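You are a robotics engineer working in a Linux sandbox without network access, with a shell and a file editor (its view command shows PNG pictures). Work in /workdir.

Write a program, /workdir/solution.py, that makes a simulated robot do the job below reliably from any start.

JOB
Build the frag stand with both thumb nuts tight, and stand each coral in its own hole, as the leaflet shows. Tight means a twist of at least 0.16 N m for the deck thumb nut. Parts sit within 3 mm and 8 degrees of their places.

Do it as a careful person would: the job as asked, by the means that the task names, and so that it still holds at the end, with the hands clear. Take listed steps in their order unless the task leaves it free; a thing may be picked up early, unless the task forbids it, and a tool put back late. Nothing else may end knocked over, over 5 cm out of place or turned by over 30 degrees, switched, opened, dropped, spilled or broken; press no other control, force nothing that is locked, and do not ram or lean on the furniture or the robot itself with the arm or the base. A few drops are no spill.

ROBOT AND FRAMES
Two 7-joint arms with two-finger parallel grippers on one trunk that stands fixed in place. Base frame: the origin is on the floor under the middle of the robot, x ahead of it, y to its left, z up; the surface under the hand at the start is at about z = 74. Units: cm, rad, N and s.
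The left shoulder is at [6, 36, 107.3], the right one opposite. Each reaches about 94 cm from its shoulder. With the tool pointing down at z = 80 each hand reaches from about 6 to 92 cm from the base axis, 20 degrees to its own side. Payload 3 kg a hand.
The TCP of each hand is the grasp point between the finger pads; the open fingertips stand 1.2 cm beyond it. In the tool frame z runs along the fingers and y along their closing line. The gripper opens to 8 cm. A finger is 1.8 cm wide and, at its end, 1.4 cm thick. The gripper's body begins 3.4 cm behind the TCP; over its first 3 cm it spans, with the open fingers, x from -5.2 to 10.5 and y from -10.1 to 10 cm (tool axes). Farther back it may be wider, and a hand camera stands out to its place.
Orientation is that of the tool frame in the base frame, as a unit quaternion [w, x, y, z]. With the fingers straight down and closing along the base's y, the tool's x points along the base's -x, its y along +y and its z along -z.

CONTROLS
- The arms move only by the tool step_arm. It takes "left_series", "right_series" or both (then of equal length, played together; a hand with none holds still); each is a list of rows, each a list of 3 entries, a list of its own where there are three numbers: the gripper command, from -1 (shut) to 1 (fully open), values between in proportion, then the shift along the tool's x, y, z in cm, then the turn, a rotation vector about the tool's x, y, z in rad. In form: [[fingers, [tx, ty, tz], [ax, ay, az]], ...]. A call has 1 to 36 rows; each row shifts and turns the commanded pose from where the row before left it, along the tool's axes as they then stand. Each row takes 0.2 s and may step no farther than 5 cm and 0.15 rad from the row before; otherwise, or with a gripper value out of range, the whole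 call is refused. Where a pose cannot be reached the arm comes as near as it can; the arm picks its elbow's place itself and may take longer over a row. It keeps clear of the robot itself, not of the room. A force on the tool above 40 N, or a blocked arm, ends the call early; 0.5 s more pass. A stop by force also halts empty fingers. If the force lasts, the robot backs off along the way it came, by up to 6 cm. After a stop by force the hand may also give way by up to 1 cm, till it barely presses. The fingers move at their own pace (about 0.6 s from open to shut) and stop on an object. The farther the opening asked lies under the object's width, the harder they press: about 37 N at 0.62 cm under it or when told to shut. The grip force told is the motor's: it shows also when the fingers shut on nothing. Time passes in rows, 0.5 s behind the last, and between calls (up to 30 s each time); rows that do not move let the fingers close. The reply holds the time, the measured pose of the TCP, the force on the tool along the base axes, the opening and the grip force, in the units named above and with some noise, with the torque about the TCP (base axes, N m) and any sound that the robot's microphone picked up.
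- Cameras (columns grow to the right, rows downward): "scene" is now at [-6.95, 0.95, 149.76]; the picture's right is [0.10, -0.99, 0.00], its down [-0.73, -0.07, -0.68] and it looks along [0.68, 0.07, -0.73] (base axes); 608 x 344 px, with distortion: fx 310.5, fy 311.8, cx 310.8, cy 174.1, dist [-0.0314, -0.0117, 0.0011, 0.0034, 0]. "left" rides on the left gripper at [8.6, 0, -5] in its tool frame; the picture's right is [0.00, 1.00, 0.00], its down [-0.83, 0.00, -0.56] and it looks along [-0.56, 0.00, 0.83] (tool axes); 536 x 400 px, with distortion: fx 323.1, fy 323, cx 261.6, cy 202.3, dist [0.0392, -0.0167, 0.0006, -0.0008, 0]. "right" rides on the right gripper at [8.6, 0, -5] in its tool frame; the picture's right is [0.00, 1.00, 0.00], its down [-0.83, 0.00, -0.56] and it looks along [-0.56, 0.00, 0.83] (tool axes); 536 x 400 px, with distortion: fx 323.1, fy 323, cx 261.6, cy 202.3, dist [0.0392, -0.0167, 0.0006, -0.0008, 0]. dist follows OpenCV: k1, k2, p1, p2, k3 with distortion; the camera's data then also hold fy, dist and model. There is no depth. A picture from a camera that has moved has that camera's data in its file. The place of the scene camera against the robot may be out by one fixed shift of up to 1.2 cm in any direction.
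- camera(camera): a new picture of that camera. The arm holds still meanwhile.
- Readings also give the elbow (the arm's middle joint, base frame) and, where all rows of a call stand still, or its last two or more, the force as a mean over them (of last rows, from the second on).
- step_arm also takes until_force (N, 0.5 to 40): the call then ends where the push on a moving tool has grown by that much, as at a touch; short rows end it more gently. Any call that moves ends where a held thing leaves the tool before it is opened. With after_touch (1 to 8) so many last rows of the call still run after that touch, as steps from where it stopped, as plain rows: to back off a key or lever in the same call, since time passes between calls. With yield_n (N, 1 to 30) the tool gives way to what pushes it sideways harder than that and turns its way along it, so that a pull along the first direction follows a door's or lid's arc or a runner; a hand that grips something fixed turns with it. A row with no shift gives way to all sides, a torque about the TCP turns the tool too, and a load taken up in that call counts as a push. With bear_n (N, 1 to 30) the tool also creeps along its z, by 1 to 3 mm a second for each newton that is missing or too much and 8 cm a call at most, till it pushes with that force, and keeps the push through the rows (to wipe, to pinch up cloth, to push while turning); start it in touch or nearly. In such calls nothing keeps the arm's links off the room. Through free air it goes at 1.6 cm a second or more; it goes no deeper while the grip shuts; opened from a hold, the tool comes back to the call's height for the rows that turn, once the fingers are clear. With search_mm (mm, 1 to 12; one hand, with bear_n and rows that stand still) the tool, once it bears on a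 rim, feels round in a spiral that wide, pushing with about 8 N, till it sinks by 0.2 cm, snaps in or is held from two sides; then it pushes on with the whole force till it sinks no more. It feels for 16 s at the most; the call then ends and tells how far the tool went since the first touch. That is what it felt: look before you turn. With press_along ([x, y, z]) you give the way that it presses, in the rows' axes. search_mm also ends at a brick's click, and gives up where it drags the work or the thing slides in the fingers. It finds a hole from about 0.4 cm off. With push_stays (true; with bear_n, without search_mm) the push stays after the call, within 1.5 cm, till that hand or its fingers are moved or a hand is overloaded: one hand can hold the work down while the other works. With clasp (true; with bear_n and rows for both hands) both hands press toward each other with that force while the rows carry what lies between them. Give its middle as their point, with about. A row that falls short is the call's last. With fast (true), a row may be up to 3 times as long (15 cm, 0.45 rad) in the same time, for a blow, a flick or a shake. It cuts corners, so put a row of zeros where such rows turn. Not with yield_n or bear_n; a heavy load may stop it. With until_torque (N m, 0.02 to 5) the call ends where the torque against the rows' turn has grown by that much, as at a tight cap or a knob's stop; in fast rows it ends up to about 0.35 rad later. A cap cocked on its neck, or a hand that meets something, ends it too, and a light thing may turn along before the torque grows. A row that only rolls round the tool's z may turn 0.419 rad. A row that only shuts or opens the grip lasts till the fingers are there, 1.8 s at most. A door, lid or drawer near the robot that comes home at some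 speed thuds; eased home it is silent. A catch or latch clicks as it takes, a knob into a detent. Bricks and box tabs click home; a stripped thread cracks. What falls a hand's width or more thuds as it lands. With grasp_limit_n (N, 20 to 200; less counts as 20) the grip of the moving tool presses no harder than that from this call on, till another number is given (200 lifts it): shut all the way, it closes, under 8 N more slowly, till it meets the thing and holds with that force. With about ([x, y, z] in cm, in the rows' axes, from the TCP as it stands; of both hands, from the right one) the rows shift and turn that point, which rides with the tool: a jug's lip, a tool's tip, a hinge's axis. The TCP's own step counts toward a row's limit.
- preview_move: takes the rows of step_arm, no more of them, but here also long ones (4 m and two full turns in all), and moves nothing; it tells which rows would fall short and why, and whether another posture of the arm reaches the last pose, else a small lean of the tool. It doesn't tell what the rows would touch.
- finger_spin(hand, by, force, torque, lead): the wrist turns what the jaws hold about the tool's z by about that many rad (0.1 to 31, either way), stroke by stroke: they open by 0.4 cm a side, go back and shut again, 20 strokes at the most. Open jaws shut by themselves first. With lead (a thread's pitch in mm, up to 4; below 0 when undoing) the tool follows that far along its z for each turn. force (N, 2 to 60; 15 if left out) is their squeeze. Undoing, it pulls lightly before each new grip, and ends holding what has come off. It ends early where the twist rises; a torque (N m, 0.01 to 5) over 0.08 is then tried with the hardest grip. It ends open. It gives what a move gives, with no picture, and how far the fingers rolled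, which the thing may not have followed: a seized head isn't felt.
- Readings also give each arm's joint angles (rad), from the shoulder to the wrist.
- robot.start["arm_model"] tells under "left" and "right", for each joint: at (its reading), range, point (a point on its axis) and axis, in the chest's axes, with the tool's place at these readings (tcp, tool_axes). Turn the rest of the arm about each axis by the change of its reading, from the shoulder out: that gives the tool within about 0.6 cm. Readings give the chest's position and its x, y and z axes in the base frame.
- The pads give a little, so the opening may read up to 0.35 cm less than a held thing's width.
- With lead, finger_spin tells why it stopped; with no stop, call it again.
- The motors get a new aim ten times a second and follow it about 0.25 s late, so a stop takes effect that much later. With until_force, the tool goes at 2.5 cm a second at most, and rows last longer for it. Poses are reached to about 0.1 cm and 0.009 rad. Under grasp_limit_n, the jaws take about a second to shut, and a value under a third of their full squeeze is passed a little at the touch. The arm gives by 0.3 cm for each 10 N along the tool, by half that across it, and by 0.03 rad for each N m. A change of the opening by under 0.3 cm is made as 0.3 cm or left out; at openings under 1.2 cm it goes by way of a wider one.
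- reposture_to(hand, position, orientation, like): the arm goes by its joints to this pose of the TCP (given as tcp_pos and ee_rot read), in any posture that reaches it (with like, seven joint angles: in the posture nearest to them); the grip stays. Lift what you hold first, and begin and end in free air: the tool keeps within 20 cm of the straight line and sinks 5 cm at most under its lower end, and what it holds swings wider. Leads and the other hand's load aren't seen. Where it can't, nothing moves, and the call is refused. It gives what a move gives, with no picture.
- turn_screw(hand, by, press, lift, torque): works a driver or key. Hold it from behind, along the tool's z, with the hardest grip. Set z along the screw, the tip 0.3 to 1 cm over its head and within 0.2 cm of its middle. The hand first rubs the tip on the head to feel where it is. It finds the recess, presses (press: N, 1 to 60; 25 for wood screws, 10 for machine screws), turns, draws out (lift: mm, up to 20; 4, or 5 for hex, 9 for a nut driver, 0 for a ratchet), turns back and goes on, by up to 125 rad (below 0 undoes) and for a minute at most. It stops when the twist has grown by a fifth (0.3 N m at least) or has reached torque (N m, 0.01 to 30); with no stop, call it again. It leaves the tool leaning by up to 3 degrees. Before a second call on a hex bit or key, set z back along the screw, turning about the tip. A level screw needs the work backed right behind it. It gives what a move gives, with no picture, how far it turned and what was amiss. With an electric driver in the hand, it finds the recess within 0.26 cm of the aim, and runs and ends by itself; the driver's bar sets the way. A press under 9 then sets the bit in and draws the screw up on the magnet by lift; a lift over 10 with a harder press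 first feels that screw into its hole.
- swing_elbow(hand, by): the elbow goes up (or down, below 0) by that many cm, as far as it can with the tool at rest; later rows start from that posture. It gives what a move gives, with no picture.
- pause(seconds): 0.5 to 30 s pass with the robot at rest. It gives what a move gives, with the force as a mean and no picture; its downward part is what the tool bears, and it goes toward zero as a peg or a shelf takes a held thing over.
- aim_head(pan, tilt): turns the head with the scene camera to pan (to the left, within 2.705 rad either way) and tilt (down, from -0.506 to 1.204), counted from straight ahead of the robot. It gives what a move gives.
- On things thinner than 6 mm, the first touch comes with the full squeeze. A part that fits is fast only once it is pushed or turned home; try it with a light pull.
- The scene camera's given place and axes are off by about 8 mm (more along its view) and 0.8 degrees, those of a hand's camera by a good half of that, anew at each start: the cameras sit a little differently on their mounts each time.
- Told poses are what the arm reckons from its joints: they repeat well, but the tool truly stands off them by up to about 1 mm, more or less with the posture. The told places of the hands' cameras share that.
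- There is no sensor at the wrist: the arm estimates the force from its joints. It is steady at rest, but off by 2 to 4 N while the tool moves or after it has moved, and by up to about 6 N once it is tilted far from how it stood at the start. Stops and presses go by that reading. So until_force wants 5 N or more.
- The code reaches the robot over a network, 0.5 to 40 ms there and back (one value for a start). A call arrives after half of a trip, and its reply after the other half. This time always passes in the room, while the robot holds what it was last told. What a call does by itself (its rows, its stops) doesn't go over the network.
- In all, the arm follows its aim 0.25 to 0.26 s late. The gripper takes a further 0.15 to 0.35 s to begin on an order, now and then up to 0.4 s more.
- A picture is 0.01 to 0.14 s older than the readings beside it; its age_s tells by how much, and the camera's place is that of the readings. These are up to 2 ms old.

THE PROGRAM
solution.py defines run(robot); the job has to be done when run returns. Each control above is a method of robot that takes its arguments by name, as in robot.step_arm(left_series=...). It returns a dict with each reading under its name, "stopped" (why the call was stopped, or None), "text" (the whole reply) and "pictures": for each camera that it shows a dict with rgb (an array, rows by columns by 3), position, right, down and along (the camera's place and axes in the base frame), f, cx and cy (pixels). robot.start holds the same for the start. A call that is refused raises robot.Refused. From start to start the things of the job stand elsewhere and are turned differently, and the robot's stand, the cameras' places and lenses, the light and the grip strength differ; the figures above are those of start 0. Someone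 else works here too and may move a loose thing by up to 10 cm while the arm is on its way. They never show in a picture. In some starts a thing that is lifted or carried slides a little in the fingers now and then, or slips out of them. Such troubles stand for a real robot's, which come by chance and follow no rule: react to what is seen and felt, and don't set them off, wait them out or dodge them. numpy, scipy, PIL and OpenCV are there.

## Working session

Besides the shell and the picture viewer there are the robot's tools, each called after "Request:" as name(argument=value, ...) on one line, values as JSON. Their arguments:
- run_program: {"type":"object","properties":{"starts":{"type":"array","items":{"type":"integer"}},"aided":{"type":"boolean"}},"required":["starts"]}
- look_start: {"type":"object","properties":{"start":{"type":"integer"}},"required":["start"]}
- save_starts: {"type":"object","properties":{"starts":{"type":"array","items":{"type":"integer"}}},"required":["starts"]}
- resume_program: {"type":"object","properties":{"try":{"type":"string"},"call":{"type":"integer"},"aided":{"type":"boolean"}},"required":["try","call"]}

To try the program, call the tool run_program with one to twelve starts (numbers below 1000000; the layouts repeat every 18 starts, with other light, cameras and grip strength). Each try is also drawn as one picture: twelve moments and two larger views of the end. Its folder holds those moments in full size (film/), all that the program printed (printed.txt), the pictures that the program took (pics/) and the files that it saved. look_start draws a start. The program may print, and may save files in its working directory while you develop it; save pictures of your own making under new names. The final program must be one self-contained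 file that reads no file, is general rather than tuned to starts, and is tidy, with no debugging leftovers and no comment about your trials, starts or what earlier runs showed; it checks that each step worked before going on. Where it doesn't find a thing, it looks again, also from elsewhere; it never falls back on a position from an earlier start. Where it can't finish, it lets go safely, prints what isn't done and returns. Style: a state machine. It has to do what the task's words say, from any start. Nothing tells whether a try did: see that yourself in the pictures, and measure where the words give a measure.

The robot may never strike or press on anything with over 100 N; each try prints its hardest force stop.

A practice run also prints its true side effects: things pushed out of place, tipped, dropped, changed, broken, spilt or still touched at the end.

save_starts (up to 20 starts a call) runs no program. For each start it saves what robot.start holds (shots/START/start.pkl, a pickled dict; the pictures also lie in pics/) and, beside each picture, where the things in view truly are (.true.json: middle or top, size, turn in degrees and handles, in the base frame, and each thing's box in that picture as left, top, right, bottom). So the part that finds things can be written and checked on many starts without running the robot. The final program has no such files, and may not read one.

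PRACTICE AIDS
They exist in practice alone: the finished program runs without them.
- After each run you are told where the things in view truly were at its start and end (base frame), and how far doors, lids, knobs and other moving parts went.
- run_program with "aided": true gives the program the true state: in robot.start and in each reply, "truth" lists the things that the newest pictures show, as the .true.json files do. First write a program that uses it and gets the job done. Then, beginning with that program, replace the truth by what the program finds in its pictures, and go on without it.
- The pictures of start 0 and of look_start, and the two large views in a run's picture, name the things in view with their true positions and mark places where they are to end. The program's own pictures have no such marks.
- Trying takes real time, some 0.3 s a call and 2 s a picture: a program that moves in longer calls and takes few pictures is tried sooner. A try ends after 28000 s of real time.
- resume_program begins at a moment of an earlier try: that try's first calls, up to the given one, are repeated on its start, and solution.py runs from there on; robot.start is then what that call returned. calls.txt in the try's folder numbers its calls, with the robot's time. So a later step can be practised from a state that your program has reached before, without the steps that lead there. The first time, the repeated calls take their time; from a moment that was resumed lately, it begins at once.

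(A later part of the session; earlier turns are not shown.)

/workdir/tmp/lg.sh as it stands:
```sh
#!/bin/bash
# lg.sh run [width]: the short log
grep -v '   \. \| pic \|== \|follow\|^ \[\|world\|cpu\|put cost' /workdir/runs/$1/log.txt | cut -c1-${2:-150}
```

Request:
run_program(starts=[164,167,168,170,172,173,174,175], aided=true)

```text
start 164: the program ran to its end; ended at 1290 s after 980 calls; force stops 0; side effects: none; picture: runs/041_start164/film.png
truly, at the start (base frame, cm): frag stand base middle [69.0, -5.6, 78.3], turned -96.0 degrees; upper deck middle [53.9, -5.9, 76.2], turned -97.0 degrees; deck spacer middle [60.3, -1.8, 76.0], turned -13.0 degrees; deck spacer middle [57.7, -23.2, 76.0], turned -38.0 degrees; purple branch coral middle [80.6, -7.6, 77.3], turned 36.0 degrees; green branch coral middle [81.9, -37.4, 77.3], turned 36.0 degrees; pink branch coral middle [83.3, -0.1, 77.3], turned -109.0 degrees; blue branch coral middle [51.5, -47.4, 77.3], turned 46.0 degrees; yellow branch coral middle [65.4, -26.4, 77.3], turned -80.0 degrees; red dome coral middle [57.9, 16.6, 76.2], turned 157.0 degrees; green polyp coral middle [46.1, -33.3, 76.1], turned 10.0 degrees; teal dome coral middle [83.9, 13.1, 76.2], turned -117.0 degrees; orange polyp coral middle [65.9, 32.1, 76.1], turned 90.0 degrees; yellow dome coral middle [78.3, -23.5, 76.2], turned -87.0 degrees; purple polyp coral middle [48.7, -1.5, 76.1], turned 89.0 degrees; deck thumb nut middle [59.7, 27.1, 74.8], turned 136.0 degrees
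truly, at the end (base frame, cm): frag stand base middle [68.9, -5.4, 78.3], turned -96.0 degrees; upper deck middle [72.3, -5.7, 81.4], turned -96.0 degrees; deck spacer middle [70.8, -19.2, 79.0], turned -29.0 degrees; purple branch coral middle [73.2, 3.4, 83.5], turned 67.0 degrees; green branch coral middle [72.8, -1.2, 83.5], turned 76.0 degrees; pink branch coral middle [72.2, -5.8, 83.5], turned -38.0 degrees; blue branch coral middle [71.8, -10.3, 83.5], turned 96.0 degrees; yellow branch coral middle [71.2, -15.0, 83.5], turned -70.0 degrees; red dome coral middle [66.5, 7.0, 77.6], turned 159.0 degrees; green polyp coral middle [66.0, 2.2, 77.5], turned 28.0 degrees; teal dome coral middle [65.5, -2.5, 77.6], turned -101.0 degrees; orange polyp coral middle [64.9, -7.3, 77.5], turned 49.0 degrees; yellow dome coral middle [64.5, -12.2, 77.6], turned -177.0 degrees; purple polyp coral middle [64.0, -16.8, 77.5], turned 99.0 degrees; deck thumb nut middle [73.7, 7.7, 82.6], turned 99.0 degrees; deck thumb nut middle [70.7, -19.2, 82.6], turned -142.0 degrees
carry: the left arm did not get there: chaos: the held thing left the tool
take: the black spacer is not where it was
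lift: the right hand did not come up freely: chaos: the held thing left the tool
lift: the right arm did not get there: chaos: the held thing left the tool
lift: the right arm did not get there: chaos: the held thing left the tool
lift: the left arm did not get there: chaos: the held thing left the tool
carry: the right arm did not get there: chaos: the held thing left the tool
The stand is built and every coral stands in its hole.

start 167: the program ran to its end; ended at 1544 s after 1144 calls; force stops 0; side effects: none; picture: runs/041_start167/film.png
truly, at the start (base frame, cm): frag stand base middle [53.6, 3.0, 78.3], turned -88.0 degrees; upper deck middle [41.1, -5.1, 76.2], turned -86.0 degrees; deck spacer middle [43.2, 28.6, 76.0], turned 126.0 degrees; deck spacer middle [69.0, -3.8, 76.0], turned -179.0 degrees; purple branch coral middle [59.2, -36.2, 77.3], turned 127.0 degrees; green branch coral middle [69.0, -23.7, 77.3], turned 101.0 degrees; pink branch coral middle [68.2, 37.3, 77.3], turned -150.0 degrees; blue branch coral middle [66.1, -16.4, 77.3], turned 131.0 degrees; yellow branch coral middle [42.1, -29.7, 77.3], turned -133.0 degrees; red dome coral middle [65.8, 1.5, 76.2], turned 175.0 degrees; green polyp coral middle [71.1, -40.4, 76.1], turned -15.0 degrees; teal dome coral middle [70.0, 10.5, 76.2], turned -55.0 degrees; orange polyp coral middle [40.6, 23.0, 76.1], turned 99.0 degrees; yellow dome coral middle [71.5, -10.9, 76.2], turned -173.0 degrees; purple polyp coral middle [45.4, 38.3, 76.1], turned -80.0 degrees; deck thumb nut middle [74.3, 29.2, 74.8], turned -58.0 degrees
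truly, at the end (base frame, cm): frag stand base middle [53.5, 3.0, 78.3], turned -88.0 degrees; upper deck middle [56.9, 3.0, 81.4], turned -88.0 degrees; deck spacer middle [56.5, 16.5, 79.0], turned 109.0 degrees; deck spacer middle [57.3, -10.5, 79.0], turned 180.0 degrees; purple branch coral middle [56.6, 12.2, 83.5], turned 2.0 degrees; green branch coral middle [56.7, 7.5, 83.5], turned -149.0 degrees; pink branch coral middle [56.8, 3.0, 83.5], turned 170.0 degrees; blue branch coral middle [56.9, -1.6, 83.5], turned 141.0 degrees; yellow branch coral middle [57.1, -6.2, 83.5], turned -114.0 degrees; red dome coral middle [49.4, 14.9, 77.6], turned -26.0 degrees; green polyp coral middle [49.5, 10.1, 77.5], turned 51.0 degrees; teal dome coral middle [49.8, 5.2, 77.6], turned -5.0 degrees; orange polyp coral middle [49.9, 0.5, 77.5], turned 75.0 degrees; yellow dome coral middle [50.0, -4.3, 77.6], turned -173.0 degrees; purple polyp coral middle [50.1, -9.2, 77.5], turned -40.0 degrees; deck thumb nut middle [56.4, 16.6, 82.6], turned -93.0 degrees
carry: the left arm did not get there: chaos: the held thing left the tool
take: the black spacer is not where it was
carry: the left arm did not get there: chaos: the held thing left the tool
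lift: the right hand did not come up freely: chaos: the held thing left the tool
lift: the right arm did not get there: chaos: the held thing left the tool
lift: the right arm did not get there: chaos: the held thing left the tool
carry: the left arm did not get there: chaos: the held thing left the tool
lift: the right arm did not get there: chaos: the held thing left the tool
The stand is built and every coral stands in its hole.

start 168: the program ran to its end; ended at 1321 s after 952 calls; force stops 0; side effects: none; picture: runs/041_start168/film.png
truly, at the start (base frame, cm): frag stand base middle [67.4, -4.1, 78.3], turned -94.0 degrees; upper deck middle [50.4, 2.0, 76.2], turned -90.0 degrees; deck spacer middle [58.1, 3.6, 76.0], turned 56.0 degrees; deck spacer middle [58.2, -42.5, 76.0], turned 75.0 degrees; purple branch coral middle [53.3, -32.4, 77.3], turned 91.0 degrees; green branch coral middle [79.0, -12.2, 77.3], turned -127.0 degrees; pink branch coral middle [81.0, 8.7, 77.3], turned -107.0 degrees; blue branch coral middle [53.4, -22.7, 77.3], turned 99.0 degrees; yellow branch coral middle [65.0, -22.2, 77.3], turned 89.0 degrees; red dome coral middle [80.4, 17.4, 76.2], turned -115.0 degrees; green polyp coral middle [78.4, -22.3, 76.1], turned -75.0 degrees; teal dome coral middle [84.2, 23.1, 76.2], turned -83.0 degrees; orange polyp coral middle [63.7, 34.6, 76.1], turned -125.0 degrees; yellow dome coral middle [80.1, -32.4, 76.2], turned 125.0 degrees; purple polyp coral middle [73.4, 13.9, 76.1], turned -81.0 degrees; deck thumb nut middle [54.3, 30.4, 74.8], turned -118.0 degrees
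truly, at the end (base frame, cm): frag stand base middle [67.5, -4.5, 78.3], turned -95.0 degrees; upper deck middle [70.8, -4.7, 81.4], turned -94.0 degrees; deck spacer middle [69.7, -18.3, 79.0], turned 105.0 degrees; purple branch coral middle [71.5, 4.4, 83.5], turned 171.0 degrees; green branch coral middle [71.0, -0.2, 83.5], turned -167.0 degrees; pink branch coral middle [70.8, -4.6, 83.5], turned -65.0 degrees; blue branch coral middle [70.5, -9.3, 83.5], turned 57.0 degrees; yellow branch coral middle [70.1, -13.8, 83.5], turned 119.0 degrees; green polyp coral middle [78.4, -22.3, 76.1], turned -75.0 degrees; teal dome coral middle [84.2, 23.1, 76.2], turned -83.0 degrees; orange polyp coral middle [63.7, 34.6, 76.1], turned -125.0 degrees; yellow dome coral middle [80.1, -32.4, 76.2], turned 125.0 degrees; purple polyp coral middle [73.4, 13.9, 76.1], turned -81.0 degrees; deck thumb nut middle [71.9, 8.7, 82.6], turned -169.0 degrees; deck thumb nut middle [69.6, -18.2, 82.6], turned -51.0 degrees
carry: the left arm did not get there: chaos: the held thing left the tool
lift: the right arm did not get there: chaos: the held thing left the tool
carry: the left arm did not get there: chaos: the held thing left the tool
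carry: the right arm did not get there: chaos: the held thing left the tool
carry: the right arm did not get there: chaos: the held thing left the tool
carry: the left arm did not get there: chaos: the held thing left the tool
choose: the red dome coral cannot be found or got at
Not done: red dome coral, green polyp coral, teal dome coral, orange polyp coral, yellow dome coral, purple polyp coral.

start 170: the program ran to its end; ended at 2451 s after 1749 calls; force stops 0; side effects: fg teal dome on the floor; picture: runs/041_start170/film.png
truly, at the start (base frame, cm): frag stand base middle [66.1, -1.8, 78.3], turned -89.0 degrees; upper deck middle [54.3, -5.1, 76.2], turned -86.0 degrees; deck spacer middle [46.7, 15.8, 76.0], turned -143.0 degrees; deck spacer middle [55.8, -41.9, 76.0], turned -100.0 degrees; purple branch coral middle [46.3, -22.0, 77.3], turned 120.0 degrees; green branch coral middle [53.1, -31.0, 77.3], turned 167.0 degrees; pink branch coral middle [53.3, 29.6, 77.3], turned 47.0 degrees; blue branch coral middle [77.5, -14.5, 77.3], turned -173.0 degrees; yellow branch coral middle [52.3, -25.1, 77.3], turned 56.0 degrees; red dome coral middle [67.2, 15.0, 75.5], turned -132.0 degrees; green polyp coral middle [64.0, -38.9, 76.1], turned -39.0 degrees; teal dome coral middle [76.5, 33.6, 76.2], turned 31.0 degrees; orange polyp coral middle [76.4, -0.4, 76.1], turned 93.0 degrees; yellow dome coral middle [46.9, -15.7, 76.2], turned -1.0 degrees; purple polyp coral middle [68.5, 40.0, 76.1], turned -64.0 degrees; deck thumb nut middle [47.5, 33.7, 74.8], turned 116.0 degrees
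truly, at the end (base frame, cm): frag stand base middle [65.9, -2.4, 78.3], turned -90.0 degrees; upper deck middle [69.2, -2.4, 81.4], turned -90.0 degrees; deck spacer middle [69.2, 11.0, 79.0], turned -134.0 degrees; deck spacer middle [69.2, -16.0, 79.0], turned -81.0 degrees; purple branch coral middle [69.2, 6.8, 83.5], turned 129.0 degrees; green branch coral middle [69.2, 2.1, 83.5], turned -64.0 degrees; pink branch coral middle [69.3, -2.4, 83.5], turned -113.0 degrees; blue branch coral middle [69.1, -6.9, 83.5], turned 157.0 degrees; yellow branch coral middle [69.3, -11.6, 83.5], turned 56.0 degrees; red dome coral middle [62.2, 9.6, 77.6], turned 63.0 degrees; green polyp coral middle [62.1, 4.8, 77.5], turned -10.0 degrees; teal dome coral middle [22.2, 14.2, 1.5], turned 118.0 degrees; orange polyp coral middle [67.4, -24.6, 76.9], turned 77.0 degrees; yellow dome coral middle [46.9, -15.7, 76.2], turned -1.0 degrees; purple polyp coral middle [68.5, 40.0, 76.1], turned -64.0 degrees; deck thumb nut middle [69.2, 11.1, 82.6], turned 114.0 degrees
carry: the left arm did not get there: chaos: the held thing left the tool
lift: the right hand did not come up freely: chaos: the held thing left the tool
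lift: the right arm did not get there: chaos: the held thing left the tool
carry: the left arm did not get there: chaos: the held thing left the tool
lift: the left hand did not come up freely: chaos: the held thing left the tool
lift: the left arm did not get there: chaos: the held thing left the tool
choose: the teal dome coral cannot be found or got at
Not done: teal dome coral, orange polyp coral, yellow dome coral, purple polyp coral.

start 172: the program ran to its end; ended at 1792 s after 1324 calls; force stops 0; side effects: none; picture: runs/041_start172/film.png
truly, at the start (base frame, cm): frag stand base middle [56.4, -3.0, 78.3], turned -93.0 degrees; upper deck middle [44.2, -3.8, 76.2], turned -92.0 degrees; deck spacer middle [37.4, 1.5, 76.0], turned 159.0 degrees; deck spacer middle [69.9, -17.9, 76.0], turned -138.0 degrees; purple branch coral middle [67.9, -39.5, 77.3], turned -91.0 degrees; green branch coral middle [66.7, -0.2, 77.3], turned -53.0 degrees; pink branch coral middle [74.4, 0.4, 77.3], turned -156.0 degrees; blue branch coral middle [62.7, -21.3, 77.3], turned -2.0 degrees; yellow branch coral middle [47.6, -40.4, 77.3], turned 57.0 degrees; red dome coral middle [65.9, 35.0, 76.2], turned 113.0 degrees; green polyp coral middle [69.9, -12.0, 76.1], turned 35.0 degrees; teal dome coral middle [44.8, 17.4, 76.2], turned -170.0 degrees; orange polyp coral middle [47.1, 34.5, 76.1], turned -141.0 degrees; yellow dome coral middle [40.5, -30.0, 76.2], turned -30.0 degrees; purple polyp coral middle [59.7, 13.9, 75.5], turned 28.0 degrees; deck thumb nut middle [44.4, 24.3, 74.8], turned 5.0 degrees
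truly, at the end (base frame, cm): frag stand base middle [56.4, -3.2, 78.3], turned -93.0 degrees; upper deck middle [59.6, -3.4, 81.4], turned -93.0 degrees; deck spacer middle [60.4, 10.1, 79.0], turned -175.0 degrees; deck spacer middle [58.9, -16.8, 79.0], turned -140.0 degrees; purple branch coral middle [60.1, 5.9, 83.5], turned -51.0 degrees; green branch coral middle [59.8, 1.1, 83.5], turned -122.0 degrees; pink branch coral middle [59.6, -3.3, 83.5], turned 53.0 degrees; blue branch coral middle [59.5, -8.0, 83.5], turned -52.0 degrees; yellow branch coral middle [59.2, -12.4, 83.5], turned 57.0 degrees; red dome coral middle [53.3, 9.1, 77.6], turned 132.0 degrees; green polyp coral middle [53.0, 4.3, 77.5], turned -112.0 degrees; teal dome coral middle [52.8, -0.6, 77.6], turned 16.0 degrees; orange polyp coral middle [52.5, -5.4, 77.5], turned -67.0 degrees; yellow dome coral middle [52.2, -10.3, 77.6], turned -41.0 degrees; purple polyp coral middle [52.0, -15.1, 77.5], turned -174.0 degrees; deck thumb nut middle [60.4, 10.1, 82.6], turned 46.0 degrees
carry: the right arm did not get there: chaos: the held thing left the tool
lift: the left hand did not come up freely: chaos: the held thing left the tool
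lift: the right arm did not get there: stopped in row 2 (right hand): the held thing left the tool; the commanded pose is now the measured one
lift: the right arm did not get there: chaos: the held thing left the tool
carry: the right arm did not get there: chaos: the held thing left the tool
carry: the right arm did not get there: chaos: the held thing left the tool
carry: the right arm did not get there: chaos: the held thing left the tool
carry: the left arm did not get there: chaos: the held thing left the tool
lift: the left arm did not get there: stopped in row 2 (left hand): the held thing left the tool; the commanded pose is now the measured one
The stand is built and every coral stands in its hole.

start 173: the program ran to its end; ended at 1352 s after 958 calls; force stops 0; side effects: none; picture: runs/041_start173/film.png
truly, at the start (base frame, cm): frag stand base middle [56.8, -11.8, 78.3], turned -94.0 degrees; upper deck middle [42.7, -18.5, 76.2], turned -91.0 degrees; deck spacer middle [43.9, 14.6, 76.0], turned -41.0 degrees; deck spacer middle [64.5, -53.2, 76.0], turned -178.0 degrees; purple branch coral middle [40.8, -37.4, 77.3], turned -100.0 degrees; green branch coral middle [74.8, -19.3, 77.3], turned 78.0 degrees; pink branch coral middle [74.9, -9.8, 77.3], turned 6.0 degrees; blue branch coral middle [73.5, -40.3, 77.3], turned -85.0 degrees; yellow branch coral middle [44.7, -50.0, 77.3], turned -83.0 degrees; red dome coral middle [73.3, 6.0, 76.2], turned 121.0 degrees; green polyp coral middle [67.2, -25.5, 76.1], turned 75.0 degrees; teal dome coral middle [69.9, -14.5, 76.2], turned -87.0 degrees; orange polyp coral middle [47.4, 25.6, 76.1], turned -149.0 degrees; yellow dome coral middle [71.9, -53.7, 76.2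], turned 21.0 degrees; purple polyp coral middle [46.9, 3.1, 76.1], turned -94.0 degrees; deck thumb nut middle [76.4, 23.3, 74.8], turned 161.0 degrees
truly, at the end (base frame, cm): frag stand base middle [56.6, -12.0, 78.3], turned -96.0 degrees; upper deck middle [59.8, -12.4, 81.4], turned -96.0 degrees; deck spacer middle [61.2, 1.1, 79.0], turned -52.0 degrees; deck spacer middle [58.5, -25.8, 79.0], turned -151.0 degrees; purple branch coral middle [60.7, -3.1, 83.5], turned -70.0 degrees; green branch coral middle [60.2, -7.9, 83.5], turned -152.0 degrees; pink branch coral middle [59.8, -12.4, 83.5], turned 36.0 degrees; blue branch coral middle [59.5, -16.9, 83.5], turned -77.0 degrees; yellow branch coral middle [59.0, -21.5, 83.5], turned -12.0 degrees; red dome coral middle [54.0, 0.4, 77.6], turned 117.0 degrees; green polyp coral middle [53.5, -4.4, 77.5], turned -56.0 degrees; teal dome coral middle [53.1, -9.3, 77.6], turned 149.0 degrees; orange polyp coral middle [52.8, -13.9, 77.5], turned -132.0 degrees; yellow dome coral middle [52.1, -18.8, 77.6], turned 52.0 degrees; purple polyp coral middle [51.7, -23.7, 77.5], turned -83.0 degrees; deck thumb nut middle [61.2, 1.1, 82.6], turned 73.0 degrees
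carry: the left arm did not get there: chaos: the held thing left the tool
carry: the right arm did not get there: chaos: the held thing left the tool
lift: the right arm did not get there: chaos: the held thing left the tool
carry: the right arm did not get there: chaos: the held thing left the tool
carry: the right arm did not get there: chaos: the held thing left the tool
carry: the right arm did not get there: chaos: the held thing left the tool
The stand is built and every coral stands in its hole.

start 174: the program ran to its end; ended at 1591 s after 1201 calls; force stops 0; side effects: none; picture: runs/041_start174/film.png
truly, at the start (base frame, cm): frag stand base middle [63.6, 10.5, 78.3], turned -92.0 degrees; upper deck middle [48.7, 8.5, 76.2], turned -82.0 degrees; deck spacer middle [77.8, 15.2, 76.0], turned 97.0 degrees; deck spacer middle [58.8, -32.5, 76.0], turned -142.0 degrees; purple branch coral middle [63.9, -28.1, 75.4], turned -165.0 degrees; green branch coral middle [48.6, -32.5, 77.3], turned 130.0 degrees; pink branch coral middle [76.1, 3.9, 77.3], turned 11.0 degrees; blue branch coral middle [81.2, -16.7, 77.3], turned -94.0 degrees; yellow branch coral middle [69.9, -30.1, 77.3], turned 43.0 degrees; red dome coral middle [71.0, 53.2, 76.2], turned -155.0 degrees; green polyp coral middle [49.3, -12.6, 76.1], turned 10.0 degrees; teal dome coral middle [54.9, 44.7, 76.2], turned -164.0 degrees; orange polyp coral middle [76.0, 24.4, 76.1], turned -161.0 degrees; yellow dome coral middle [76.9, -5.8, 76.2], turned -93.0 degrees; purple polyp coral middle [51.9, 25.1, 76.1], turned 133.0 degrees; deck thumb nut middle [61.9, 46.1, 74.8], turned -17.0 degrees
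truly, at the end (base frame, cm): frag stand base middle [63.5, 10.5, 78.3], turned -92.0 degrees; upper deck middle [66.8, 10.5, 81.4], turned -91.0 degrees; deck spacer middle [67.1, 24.0, 79.0], turned 116.0 degrees; purple branch coral middle [67.1, 19.7, 83.5], turned -108.0 degrees; green branch coral middle [66.8, 15.0, 83.5], turned -170.0 degrees; pink branch coral middle [66.8, 10.5, 83.5], turned -23.0 degrees; blue branch coral middle [66.7, 5.8, 83.5], turned -53.0 degrees; yellow branch coral middle [66.5, 1.3, 83.5], turned -149.0 degrees; red dome coral middle [60.0, 22.6, 77.6], turned 73.0 degrees; green polyp coral middle [59.9, 17.9, 77.5], turned -154.0 degrees; teal dome coral middle [59.8, 13.0, 77.6], turned -94.0 degrees; orange polyp coral middle [59.7, 8.2, 77.5], turned -31.0 degrees; yellow dome coral middle [59.5, 3.3, 77.6], turned -163.0 degrees; purple polyp coral middle [59.4, -1.5, 77.5], turned 150.0 degrees; deck thumb nut middle [67.2, 23.9, 82.6], turned -65.0 degrees; deck thumb nut middle [66.4, -3.1, 82.6], turned -2.0 degrees
carry: the left arm did not get there: chaos: the held thing left the tool
carry: the right arm did not get there: chaos: the held thing left the tool
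carry: the left arm did not get there: chaos: the held thing left the tool
carry: the right arm did not get there: chaos: the held thing left the tool
carry: the left arm did not get there: chaos: the held thing left the tool
lift: the right arm did not get there: chaos: the held thing left the tool
carry: the right arm did not get there: chaos: the held thing left the tool
The stand is built and every coral stands in its hole.

start 175: the program ran to its end; ended at 1979 s after 1390 calls; force stops 1, the hardest at 44 N; side effects: none; picture: runs/041_start175/film.png
truly, at the start (base frame, cm): frag stand base middle [63.4, -2.4, 78.3], turned 94.0 degrees; upper deck middle [51.2, 0.4, 76.2], turned -83.0 degrees; deck spacer middle [71.2, 18.1, 76.0], turned 26.0 degrees; deck spacer middle [45.0, -0.4, 76.0], turned -102.0 degrees; purple branch coral middle [77.2, -15.6, 77.3], turned -17.0 degrees; green branch coral middle [52.3, -18.3, 77.3], turned -98.0 degrees; pink branch coral middle [51.9, 39.1, 77.3], turned -76.0 degrees; blue branch coral middle [80.3, -8.7, 77.3], turned 60.0 degrees; yellow branch coral middle [80.4, -35.4, 77.3], turned -19.0 degrees; red dome coral middle [64.4, 39.7, 76.2], turned 116.0 degrees; green polyp coral middle [77.0, 0.1, 76.1], turned 124.0 degrees; teal dome coral middle [48.2, 32.8, 76.2], turned -169.0 degrees; orange polyp coral middle [81.2, 39.0, 76.1], turned 104.0 degrees; yellow dome coral middle [51.2, -34.1, 76.2], turned -46.0 degrees; purple polyp coral middle [46.9, 26.0, 76.1], turned -177.0 degrees; deck thumb nut middle [77.6, 19.2, 74.8], turned 91.0 degrees
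truly, at the end (base frame, cm): frag stand base middle [63.8, -2.0, 78.3], turned 93.0 degrees; upper deck middle [60.5, -2.3, 81.4], turned -87.0 degrees; deck spacer middle [59.7, 11.3, 79.0], turned 18.0 degrees; deck spacer middle [61.2, -15.7, 79.0], turned -101.0 degrees; purple branch coral middle [61.0, -11.5, 83.5], turned 4.0 degrees; green branch coral middle [60.7, -6.8, 83.5], turned -79.0 degrees; pink branch coral middle [60.5, -2.2, 83.5], turned -150.0 degrees; blue branch coral middle [60.2, 2.2, 83.5], turned -128.0 degrees; yellow branch coral middle [60.0, 6.9, 83.5], turned 41.0 degrees; red dome coral middle [68.3, -13.8, 77.6], turned 11.0 degrees; green polyp coral middle [68.0, -9.1, 77.5], turned 29.0 degrees; teal dome coral middle [67.7, -4.2, 77.6], turned 171.0 degrees; orange polyp coral middle [67.3, 0.5, 77.5], turned 58.0 degrees; yellow dome coral middle [67.1, 5.5, 77.6], turned 133.0 degrees; purple polyp coral middle [66.7, 10.2, 77.5], turned 146.0 degrees; deck thumb nut middle [59.6, 11.2, 82.6], turned 66.0 degrees
carry: the right arm did not get there: chaos: the held thing left the tool
carry: the right arm did not get there: chaos: the held thing left the tool
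take: the blue nut is not where it was
carry: the left arm did not get there: chaos: the held thing left the tool
take: the left hand met something beside the pink branch coral
take: the left hand met something beside the pink branch coral
take: the left hand met something beside the pink branch coral
take: the left hand met something beside the pink branch coral
take: the left hand met something beside the pink branch coral
carry: the right arm did not get there: chaos: the held thing left the tool
carry: the left arm did not get there: chaos: the held thing left the tool
lift: the left arm did not get there: chaos: the held thing left the tool
carry: the right arm did not get there: chaos: the held thing left the tool
The stand is built and every coral stands in its hole.
```

```bash
cd /workdir; ls runs | tail -20; for r in 168 170 175; do echo == $r; tmp/lg.sh 041_start$r | grep "plan\|TROUBLE\|CHAOS" | tail -40 | cut -c1-220; done
```

```text
038_start209
038_start210
038_start211
039_start205
040_start148
040_start158
040_start160
040_start161
040_start162
040_start163
040_start165
040_start169
041_start164
041_start167
041_start168
041_start170
041_start172
041_start173
041_start174
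041_start175
== 168
  44.3 c40    plan black spacer right lean 0 cost 0.2 open 3.75 at [58.12  3.67 74.  ] tilt 0 home
 102.3 c66    plan black spacer right lean 0 cost 0.0 open 3.75 at [ 58.18 -42.44  74.  ] tilt 0 home
 133.8 c93    plan white deck right lean 0 cost 0.1 open 6.6 at [50.43  2.05 75.8 ] tilt 0 home
 158.5 c116    plan blue nut left lean 0 cost 0.2 open 4.0 at [54.3  30.51 74.  ] tilt 0 home
 172.9 c131 ## CHAOS drop blue nut carry 1 7
 175.6 c133 !! TROUBLE carry the left arm did not get there: chaos: the held thing left the tool score 0.94 share 0.71 hshare 0.69
 203.7 c163    plan blue nut right lean 44 cost 6.8 open 3.3 at [59.84 24.12 74.  ] tilt 0 ('TABLE', array([58., 12., 74.]))
 256.4 c193    plan blue nut left lean 0 cost 0.2 open 4.0 at [58. 12. 74.] tilt 0 home
 375.1 c264    plan blue nut right lean 0 cost 0.4 open 4.0 at [ 57.82 -12.05  74.  ] tilt 0 home
 504.3 c343    plan purple branch coral right lean 0 cost 0.1 open 4.45 at [ 53.38 -32.37  74.  ] tilt 0 home
 530.0 c368    plan green branch coral right lean 0 cost 0.3 open 4.45 at [ 79.19 -12.04  74.  ] tilt 0 home
 541.9 c379 ## CHAOS drop green branch coral lift 0 2
 544.6 c381 !! TROUBLE lift the right arm did not get there: chaos: the held thing left the tool score 0.89 share 0.62 hshare 0.55
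 574.4 c410    plan green branch coral right lean 10 cost 0.5 open 4.45 at [ 79.22 -12.08  74.  ] tilt 0 home
 615.5 c436    plan pink branch coral left lean 10 cost 0.7 open 4.45 at [81.14  8.76 74.  ] tilt 0 home
 633.2 c451 ## CHAOS drop pink branch coral carry 1 10
 636.2 c453 !! TROUBLE carry the left arm did not get there: chaos: the held thing left the tool score 0.87 share 0.76 hshare 0.61
 663.8 c482    plan pink branch coral left lean 87 cost 3.6 open 3.9680584852229006 at [80.21 10.23 75.93] tilt 100 SHIFT
 751.9 c539    plan pink branch coral left lean 110 cost 0.3 open 2.68 at [57.04 22.69 75.95] tilt 102 MEET
 820.3 c583    plan pink branch coral right lean 0 cost 0.0 open 4.45 at [ 59.96 -33.1   74.8 ] tilt 0 home
 841.3 c599 ## CHAOS drop pink branch coral carry 4 7
 844.3 c601 !! TROUBLE carry the right arm did not get there: chaos: the held thing left the tool score 0.9 share 0.44 hshare 0.59
 872.1 c630    plan pink branch coral right lean 90 cost 0.6 open 2.68 at [ 65.09 -12.7   79.25] tilt 111 MEET
 943.7 c677    plan pink branch coral left lean 0 cost 0.1 open 4.45 at [63.81 19.67 74.8 ] tilt 0 home
 968.4 c700    plan blue branch coral right lean 0 cost 0.3 open 4.45 at [ 53.43 -22.72  74.  ] tilt 0 home
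 983.8 c715 ## CHAOS drop blue branch coral carry 2 5
 986.9 c717 !! TROUBLE carry the right arm did not get there: chaos: the held thing left the tool score 0.9 share 0.77 hshare 0.62
1014.0 c747    plan blue branch coral right lean 149 cost 1.8 open 7.608538480380211 at [ 65.97 -10.89  78.79] tilt 96 SHIFT
1111.0 c804    plan blue branch coral left lean -110 cost 0.3 open 2.68 at [57.18 22.51 76.06] tilt 105 MEET
1182.8 c849    plan blue branch coral right lean 0 cost 0.2 open 4.45 at [ 60.   -33.08  74.8 ] tilt 0 home
1207.1 c873    plan yellow branch coral right lean 10 cost 0.6 open 4.45 at [ 65.11 -22.16  74.  ] tilt 0 home
1236.8 c897    plan red dome coral left lean 0 cost 0.5 open 4.45 at [80.5  17.43 74.  ] tilt 0 home
1253.8 c913 ## CHAOS drop red dome coral carry 3 11
1256.6 c915 !! TROUBLE carry the left arm did not get there: chaos: the held thing left the tool score 0.93 share 0.75 hshare 0.56
== 170
 488.9 c356    plan blue nut left lean -125 cost 0.9 open 4.189049688343056 at [51.47 18.09 75.2 ] tilt 109 SHIFT
 557.7 c412    plan blue nut left lean -64 cost 0.6 open 4.140218889791683 at [58.97 32.37 75.23] tilt 91 SHIFT
 631.9 c465    plan blue nut left lean -107 cost 0.8 open 4.132124622599246 at [57.73 33.31 75.23] tilt 91 SHIFT
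 707.8 c519    plan blue nut left lean -98 cost 0.8 open 4.1310081793472 at [57.91 33.6  75.17] tilt 91 SHIFT
 778.4 c572    plan blue nut left lean 98 cost 0.8 open 4.115931322870543 at [57.97 33.66 75.19] tilt 90 SHIFT
 856.7 c627    plan blue nut left lean -107 cost 0.9 open 4.108031316662757 at [57.86 33.54 75.23] tilt 90 SHIFT
 930.1 c681    plan blue nut left lean -107 cost 0.8 open 4.101036976533029 at [57.83 33.64 75.21] tilt 91 SHIFT
1006.7 c736    plan blue nut left lean -98 cost 0.8 open 4.102049349987553 at [57.81 33.63 75.18] tilt 90 SHIFT
1084.7 c790    plan blue nut left lean -98 cost 0.8 open 4.0974008547599094 at [57.87 33.62 75.18] tilt 91 SHIFT
1164.5 c844    plan blue nut left lean -106 cost 0.8 open 4.08695518203705 at [57.9  33.69 75.21] tilt 90 SHIFT
1245.5 c898    plan blue nut left lean -107 cost 0.8 open 4.097368941560749 at [57.84 33.61 75.24] tilt 91 SHIFT
1325.5 c953    plan blue nut left lean -110 cost 0.8 open 4.0 at [58.   33.86 75.22] tilt 92 MEET
1409.5 c1001    plan blue nut left lean 0 cost 0.2 open 4.0 at [52. 26. 74.] tilt 0 home
1557.5 c1073    plan blue nut right lean 0 cost 0.3 open 4.0 at [ 79.28 -27.91  74.  ] tilt 0 home
1688.4 c1146    plan purple branch coral right lean 0 cost 0.1 open 4.45 at [ 46.29 -21.96  74.  ] tilt 0 home
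1714.9 c1172    plan green branch coral right lean 0 cost 0.2 open 4.45 at [ 53.25 -31.04  74.  ] tilt 0 home
1744.0 c1197    plan pink branch coral right lean 0 cost 0.1 open 4.45 at [ 60.87 -30.92  74.8 ] tilt 0 home
1754.4 c1207 ## CHAOS drop pink branch coral lift 4 5
1757.6 c1209 !! TROUBLE lift the right hand did not come up freely: chaos: the held thing left the tool score 0.89 share 0.73 hshare 0.61
1803.4 c1245    plan pink branch coral left lean 110 cost 0.3 open 2.68 at [52.28 27.36 76.35] tilt 115 MEET
1873.6 c1292    plan pink branch coral right lean 0 cost 0.2 open 4.45 at [ 62.26 -31.01  74.8 ] tilt 0 home
1917.4 c1317    plan blue branch coral right lean -10 cost 0.4 open 4.45 at [ 77.67 -14.41  74.  ] tilt 0 home
1928.4 c1328 ## CHAOS drop blue branch coral lift 0 2
1930.4 c1330 !! TROUBLE lift the right arm did not get there: chaos: the held thing left the tool score 0.9 share 0.74 hshare 0.57
1963.8 c1360    plan blue branch coral right lean 10 cost 0.4 open 4.45 at [ 77.53 -14.4   74.  ] tilt 0 home
2004.7 c1385    plan yellow branch coral right lean 0 cost 0.0 open 4.45 at [ 52.27 -25.14  74.  ] tilt 0 home
2028.8 c1409    plan red dome coral left lean 0 cost 0.3 open 4.45 at [60.48 20.27 74.8 ] tilt 0 home
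2045.9 c1425 ## CHAOS drop red dome coral carry 2 3
2048.7 c1427 !! TROUBLE carry the left arm did not get there: chaos: the held thing left the tool score 0.96 share 0.76 hshare 0.54
2078.2 c1457    plan red dome coral left lean -110 cost 0.3 open 2.68 at [59.1   4.03 79.22] tilt 109 MEET
2149.4 c1504    plan red dome coral left lean 0 cost 0.3 open 4.45 at [60.45 20.31 74.8 ] tilt 0 home
2177.5 c1529    plan green polyp coral right lean 0 cost 2.5 open 4.45 at [ 64.11 -38.89  74.  ] tilt 0 home
2206.8 c1555    plan teal dome coral left lean -20 cost 3.0 open 4.45 at [76.66 33.61 74.  ] tilt 0 home
2222.7 c1568 ## CHAOS drop teal dome coral lift 4 5
2225.8 c1570 !! TROUBLE lift the left hand did not come up freely: chaos: the held thing left the tool score 0.95 share 0.51 hshare 0.64
2257.6 c1600    plan teal dome coral left lean 110 cost 0.3 open 2.68 at [87.94 29.38 76.6 ] tilt 115 MEET
2279.8 c1616    plan teal dome coral left lean 90 cost 0.6 open 2.68 at [88.17 29.29 76.19] tilt 110 MEET
2328.6 c1658    plan teal dome coral left lean -20 cost 3.1 open 4.45 at [60.36 26.32 74.8 ] tilt 0 home
2343.4 c1671 ## CHAOS drop teal dome coral lift 0 2
2346.2 c1673 !! TROUBLE lift the left arm did not get there: chaos: the held thing left the tool score 0.95 share 0.46 hshare 0.52
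== 175
 669.8 c434    plan purple branch coral right lean 0 cost 0.2 open 4.45 at [ 77.32 -15.64  74.  ] tilt 0 home
 700.8 c460    plan green branch coral left lean 0 cost 0.2 open 4.45 at [58.43 23.05 74.8 ] tilt 0 home
 729.9 c486    plan pink branch coral left lean 0 cost 0.1 open 4.45 at [51.94 39.19 74.  ] tilt 0 home
 743.4 c499 ## CHAOS drop pink branch coral carry 4 16
 746.4 c501 !! TROUBLE carry the left arm did not get there: chaos: the held thing left the tool score 0.88 share 0.7 hshare 0.55
 774.4 c532    plan pink branch coral left lean 118 cost 1.3 open 7.92078182558677 at [51.92 32.42 76.15] tilt 106 SHIFT
 815.9 c549 !! TROUBLE take the left hand met something beside the pink branch coral score 0.88 share 0.7 hshare 0.55
 853.7 c580    plan pink branch coral left lean 125 cost 1.3 open 7.326442334970027 at [51.96 32.44 76.1 ] tilt 105 SHIFT
 903.9 c597 !! TROUBLE take the left hand met something beside the pink branch coral score 0.89 share 0.7 hshare 0.55
 943.2 c627    plan pink branch coral left lean 127 cost 1.3 open 7.997062490541431 at [51.92 32.44 76.24] tilt 107 SHIFT
 992.5 c644 !! TROUBLE take the left hand met something beside the pink branch coral score 0.89 share 0.7 hshare 0.55
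1030.6 c673    plan pink branch coral left lean 126 cost 1.3 open 7.313105497572678 at [51.96 32.41 76.18] tilt 106 SHIFT
1081.0 c691 !! TROUBLE take the left hand met something beside the pink branch coral score 0.89 share 0.7 hshare 0.55
1122.4 c721    plan pink branch coral left lean 119 cost 1.3 open 7.996927046151251 at [51.93 32.45 76.17] tilt 106 SHIFT
1161.4 c738 !! TROUBLE take the left hand met something beside the pink branch coral score 0.88 share 0.7 hshare 0.55
1199.4 c769    plan pink branch coral left lean -119 cost 1.3 open 7.983033137791907 at [51.94 32.44 76.15] tilt 106 SHIFT
1279.5 c829    plan pink branch coral right lean 110 cost 0.3 open 2.68 at [ 52.35 -23.86  75.72] tilt 96 MEET
1353.7 c876    plan pink branch coral left lean 0 cost 0.1 open 4.45 at [58.3  23.07 74.8 ] tilt 0 home
1377.4 c899    plan blue branch coral right lean 0 cost 0.3 open 4.45 at [80.47 -8.78 74.  ] tilt 0 home
1396.0 c915 ## CHAOS drop blue branch coral carry 3 12
1399.1 c917 !! TROUBLE carry the right arm did not get there: chaos: the held thing left the tool score 0.91 share 0.67 hshare 0.58
1428.8 c948    plan blue branch coral right lean 110 cost 0.3 open 2.68 at [75.42 -7.67 75.93] tilt 101 MEET
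1501.0 c995    plan blue branch coral left lean 0 cost 0.1 open 4.45 at [58.32 23.09 74.8 ] tilt 0 home
1511.2 c1008 ## CHAOS drop blue branch coral carry 1 10
1514.1 c1010 !! TROUBLE carry the left arm did not get there: chaos: the held thing left the tool score 0.89 share 0.49 hshare 0.57
1541.7 c1040    plan blue branch coral left lean -10 cost 0.4 open 4.45 at [58.41 23.14 74.8 ] tilt 0 home
1570.4 c1054 ## CHAOS drop blue branch coral lift 1 2
1572.9 c1056 !! TROUBLE lift the left arm did not get there: chaos: the held thing left the tool score 0.89 share 0.49 hshare 0.57
1600.2 c1085    plan blue branch coral right lean 0 cost 0.6 open 4.45 at [58.32 23.09 74.8 ] tilt 0 ('RACK', array([ 62.71, -29.75,  74.8 ]))
1642.2 c1110    plan blue branch coral right lean 0 cost 0.1 open 4.45 at [ 62.72 -29.79  74.8 ] tilt 0 home
1653.8 c1125 ## CHAOS drop blue branch coral carry 0 17
1656.5 c1127 !! TROUBLE carry the right arm did not get there: chaos: the held thing left the tool score 0.9 share 0.46 hshare 0.62
1682.6 c1156    plan blue branch coral right lean 10 cost 0.4 open 4.45 at [ 62.61 -29.76  74.8 ] tilt 0 home
1723.7 c1181    plan yellow branch coral right lean 0 cost 0.0 open 4.45 at [ 80.55 -35.5   74.  ] tilt 0 home
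1751.0 c1204    plan red dome coral left lean 0 cost 0.5 open 4.45 at [64.44 39.66 74.  ] tilt 0 home
1783.6 c1232    plan green polyp coral left lean -10 cost 2.7 open 4.45 at [77.15  0.05 74.  ] tilt 0 home
1813.0 c1257    plan teal dome coral left lean -20 cost 3.0 open 4.45 at [48.27 32.75 74.  ] tilt 0 home
1843.2 c1283    plan orange polyp coral left lean -10 cost 2.5 open 4.45 at [81.25 38.97 74.  ] tilt 0 home
1871.8 c1307    plan yellow dome coral right lean -10 cost 3.0 open 4.45 at [ 51.36 -34.18  74.  ] tilt 0 home
1911.2 c1335    plan purple polyp coral left lean -20 cost 1.3 open 4.45 at [46.92 25.99 74.  ] tilt 0 home
```

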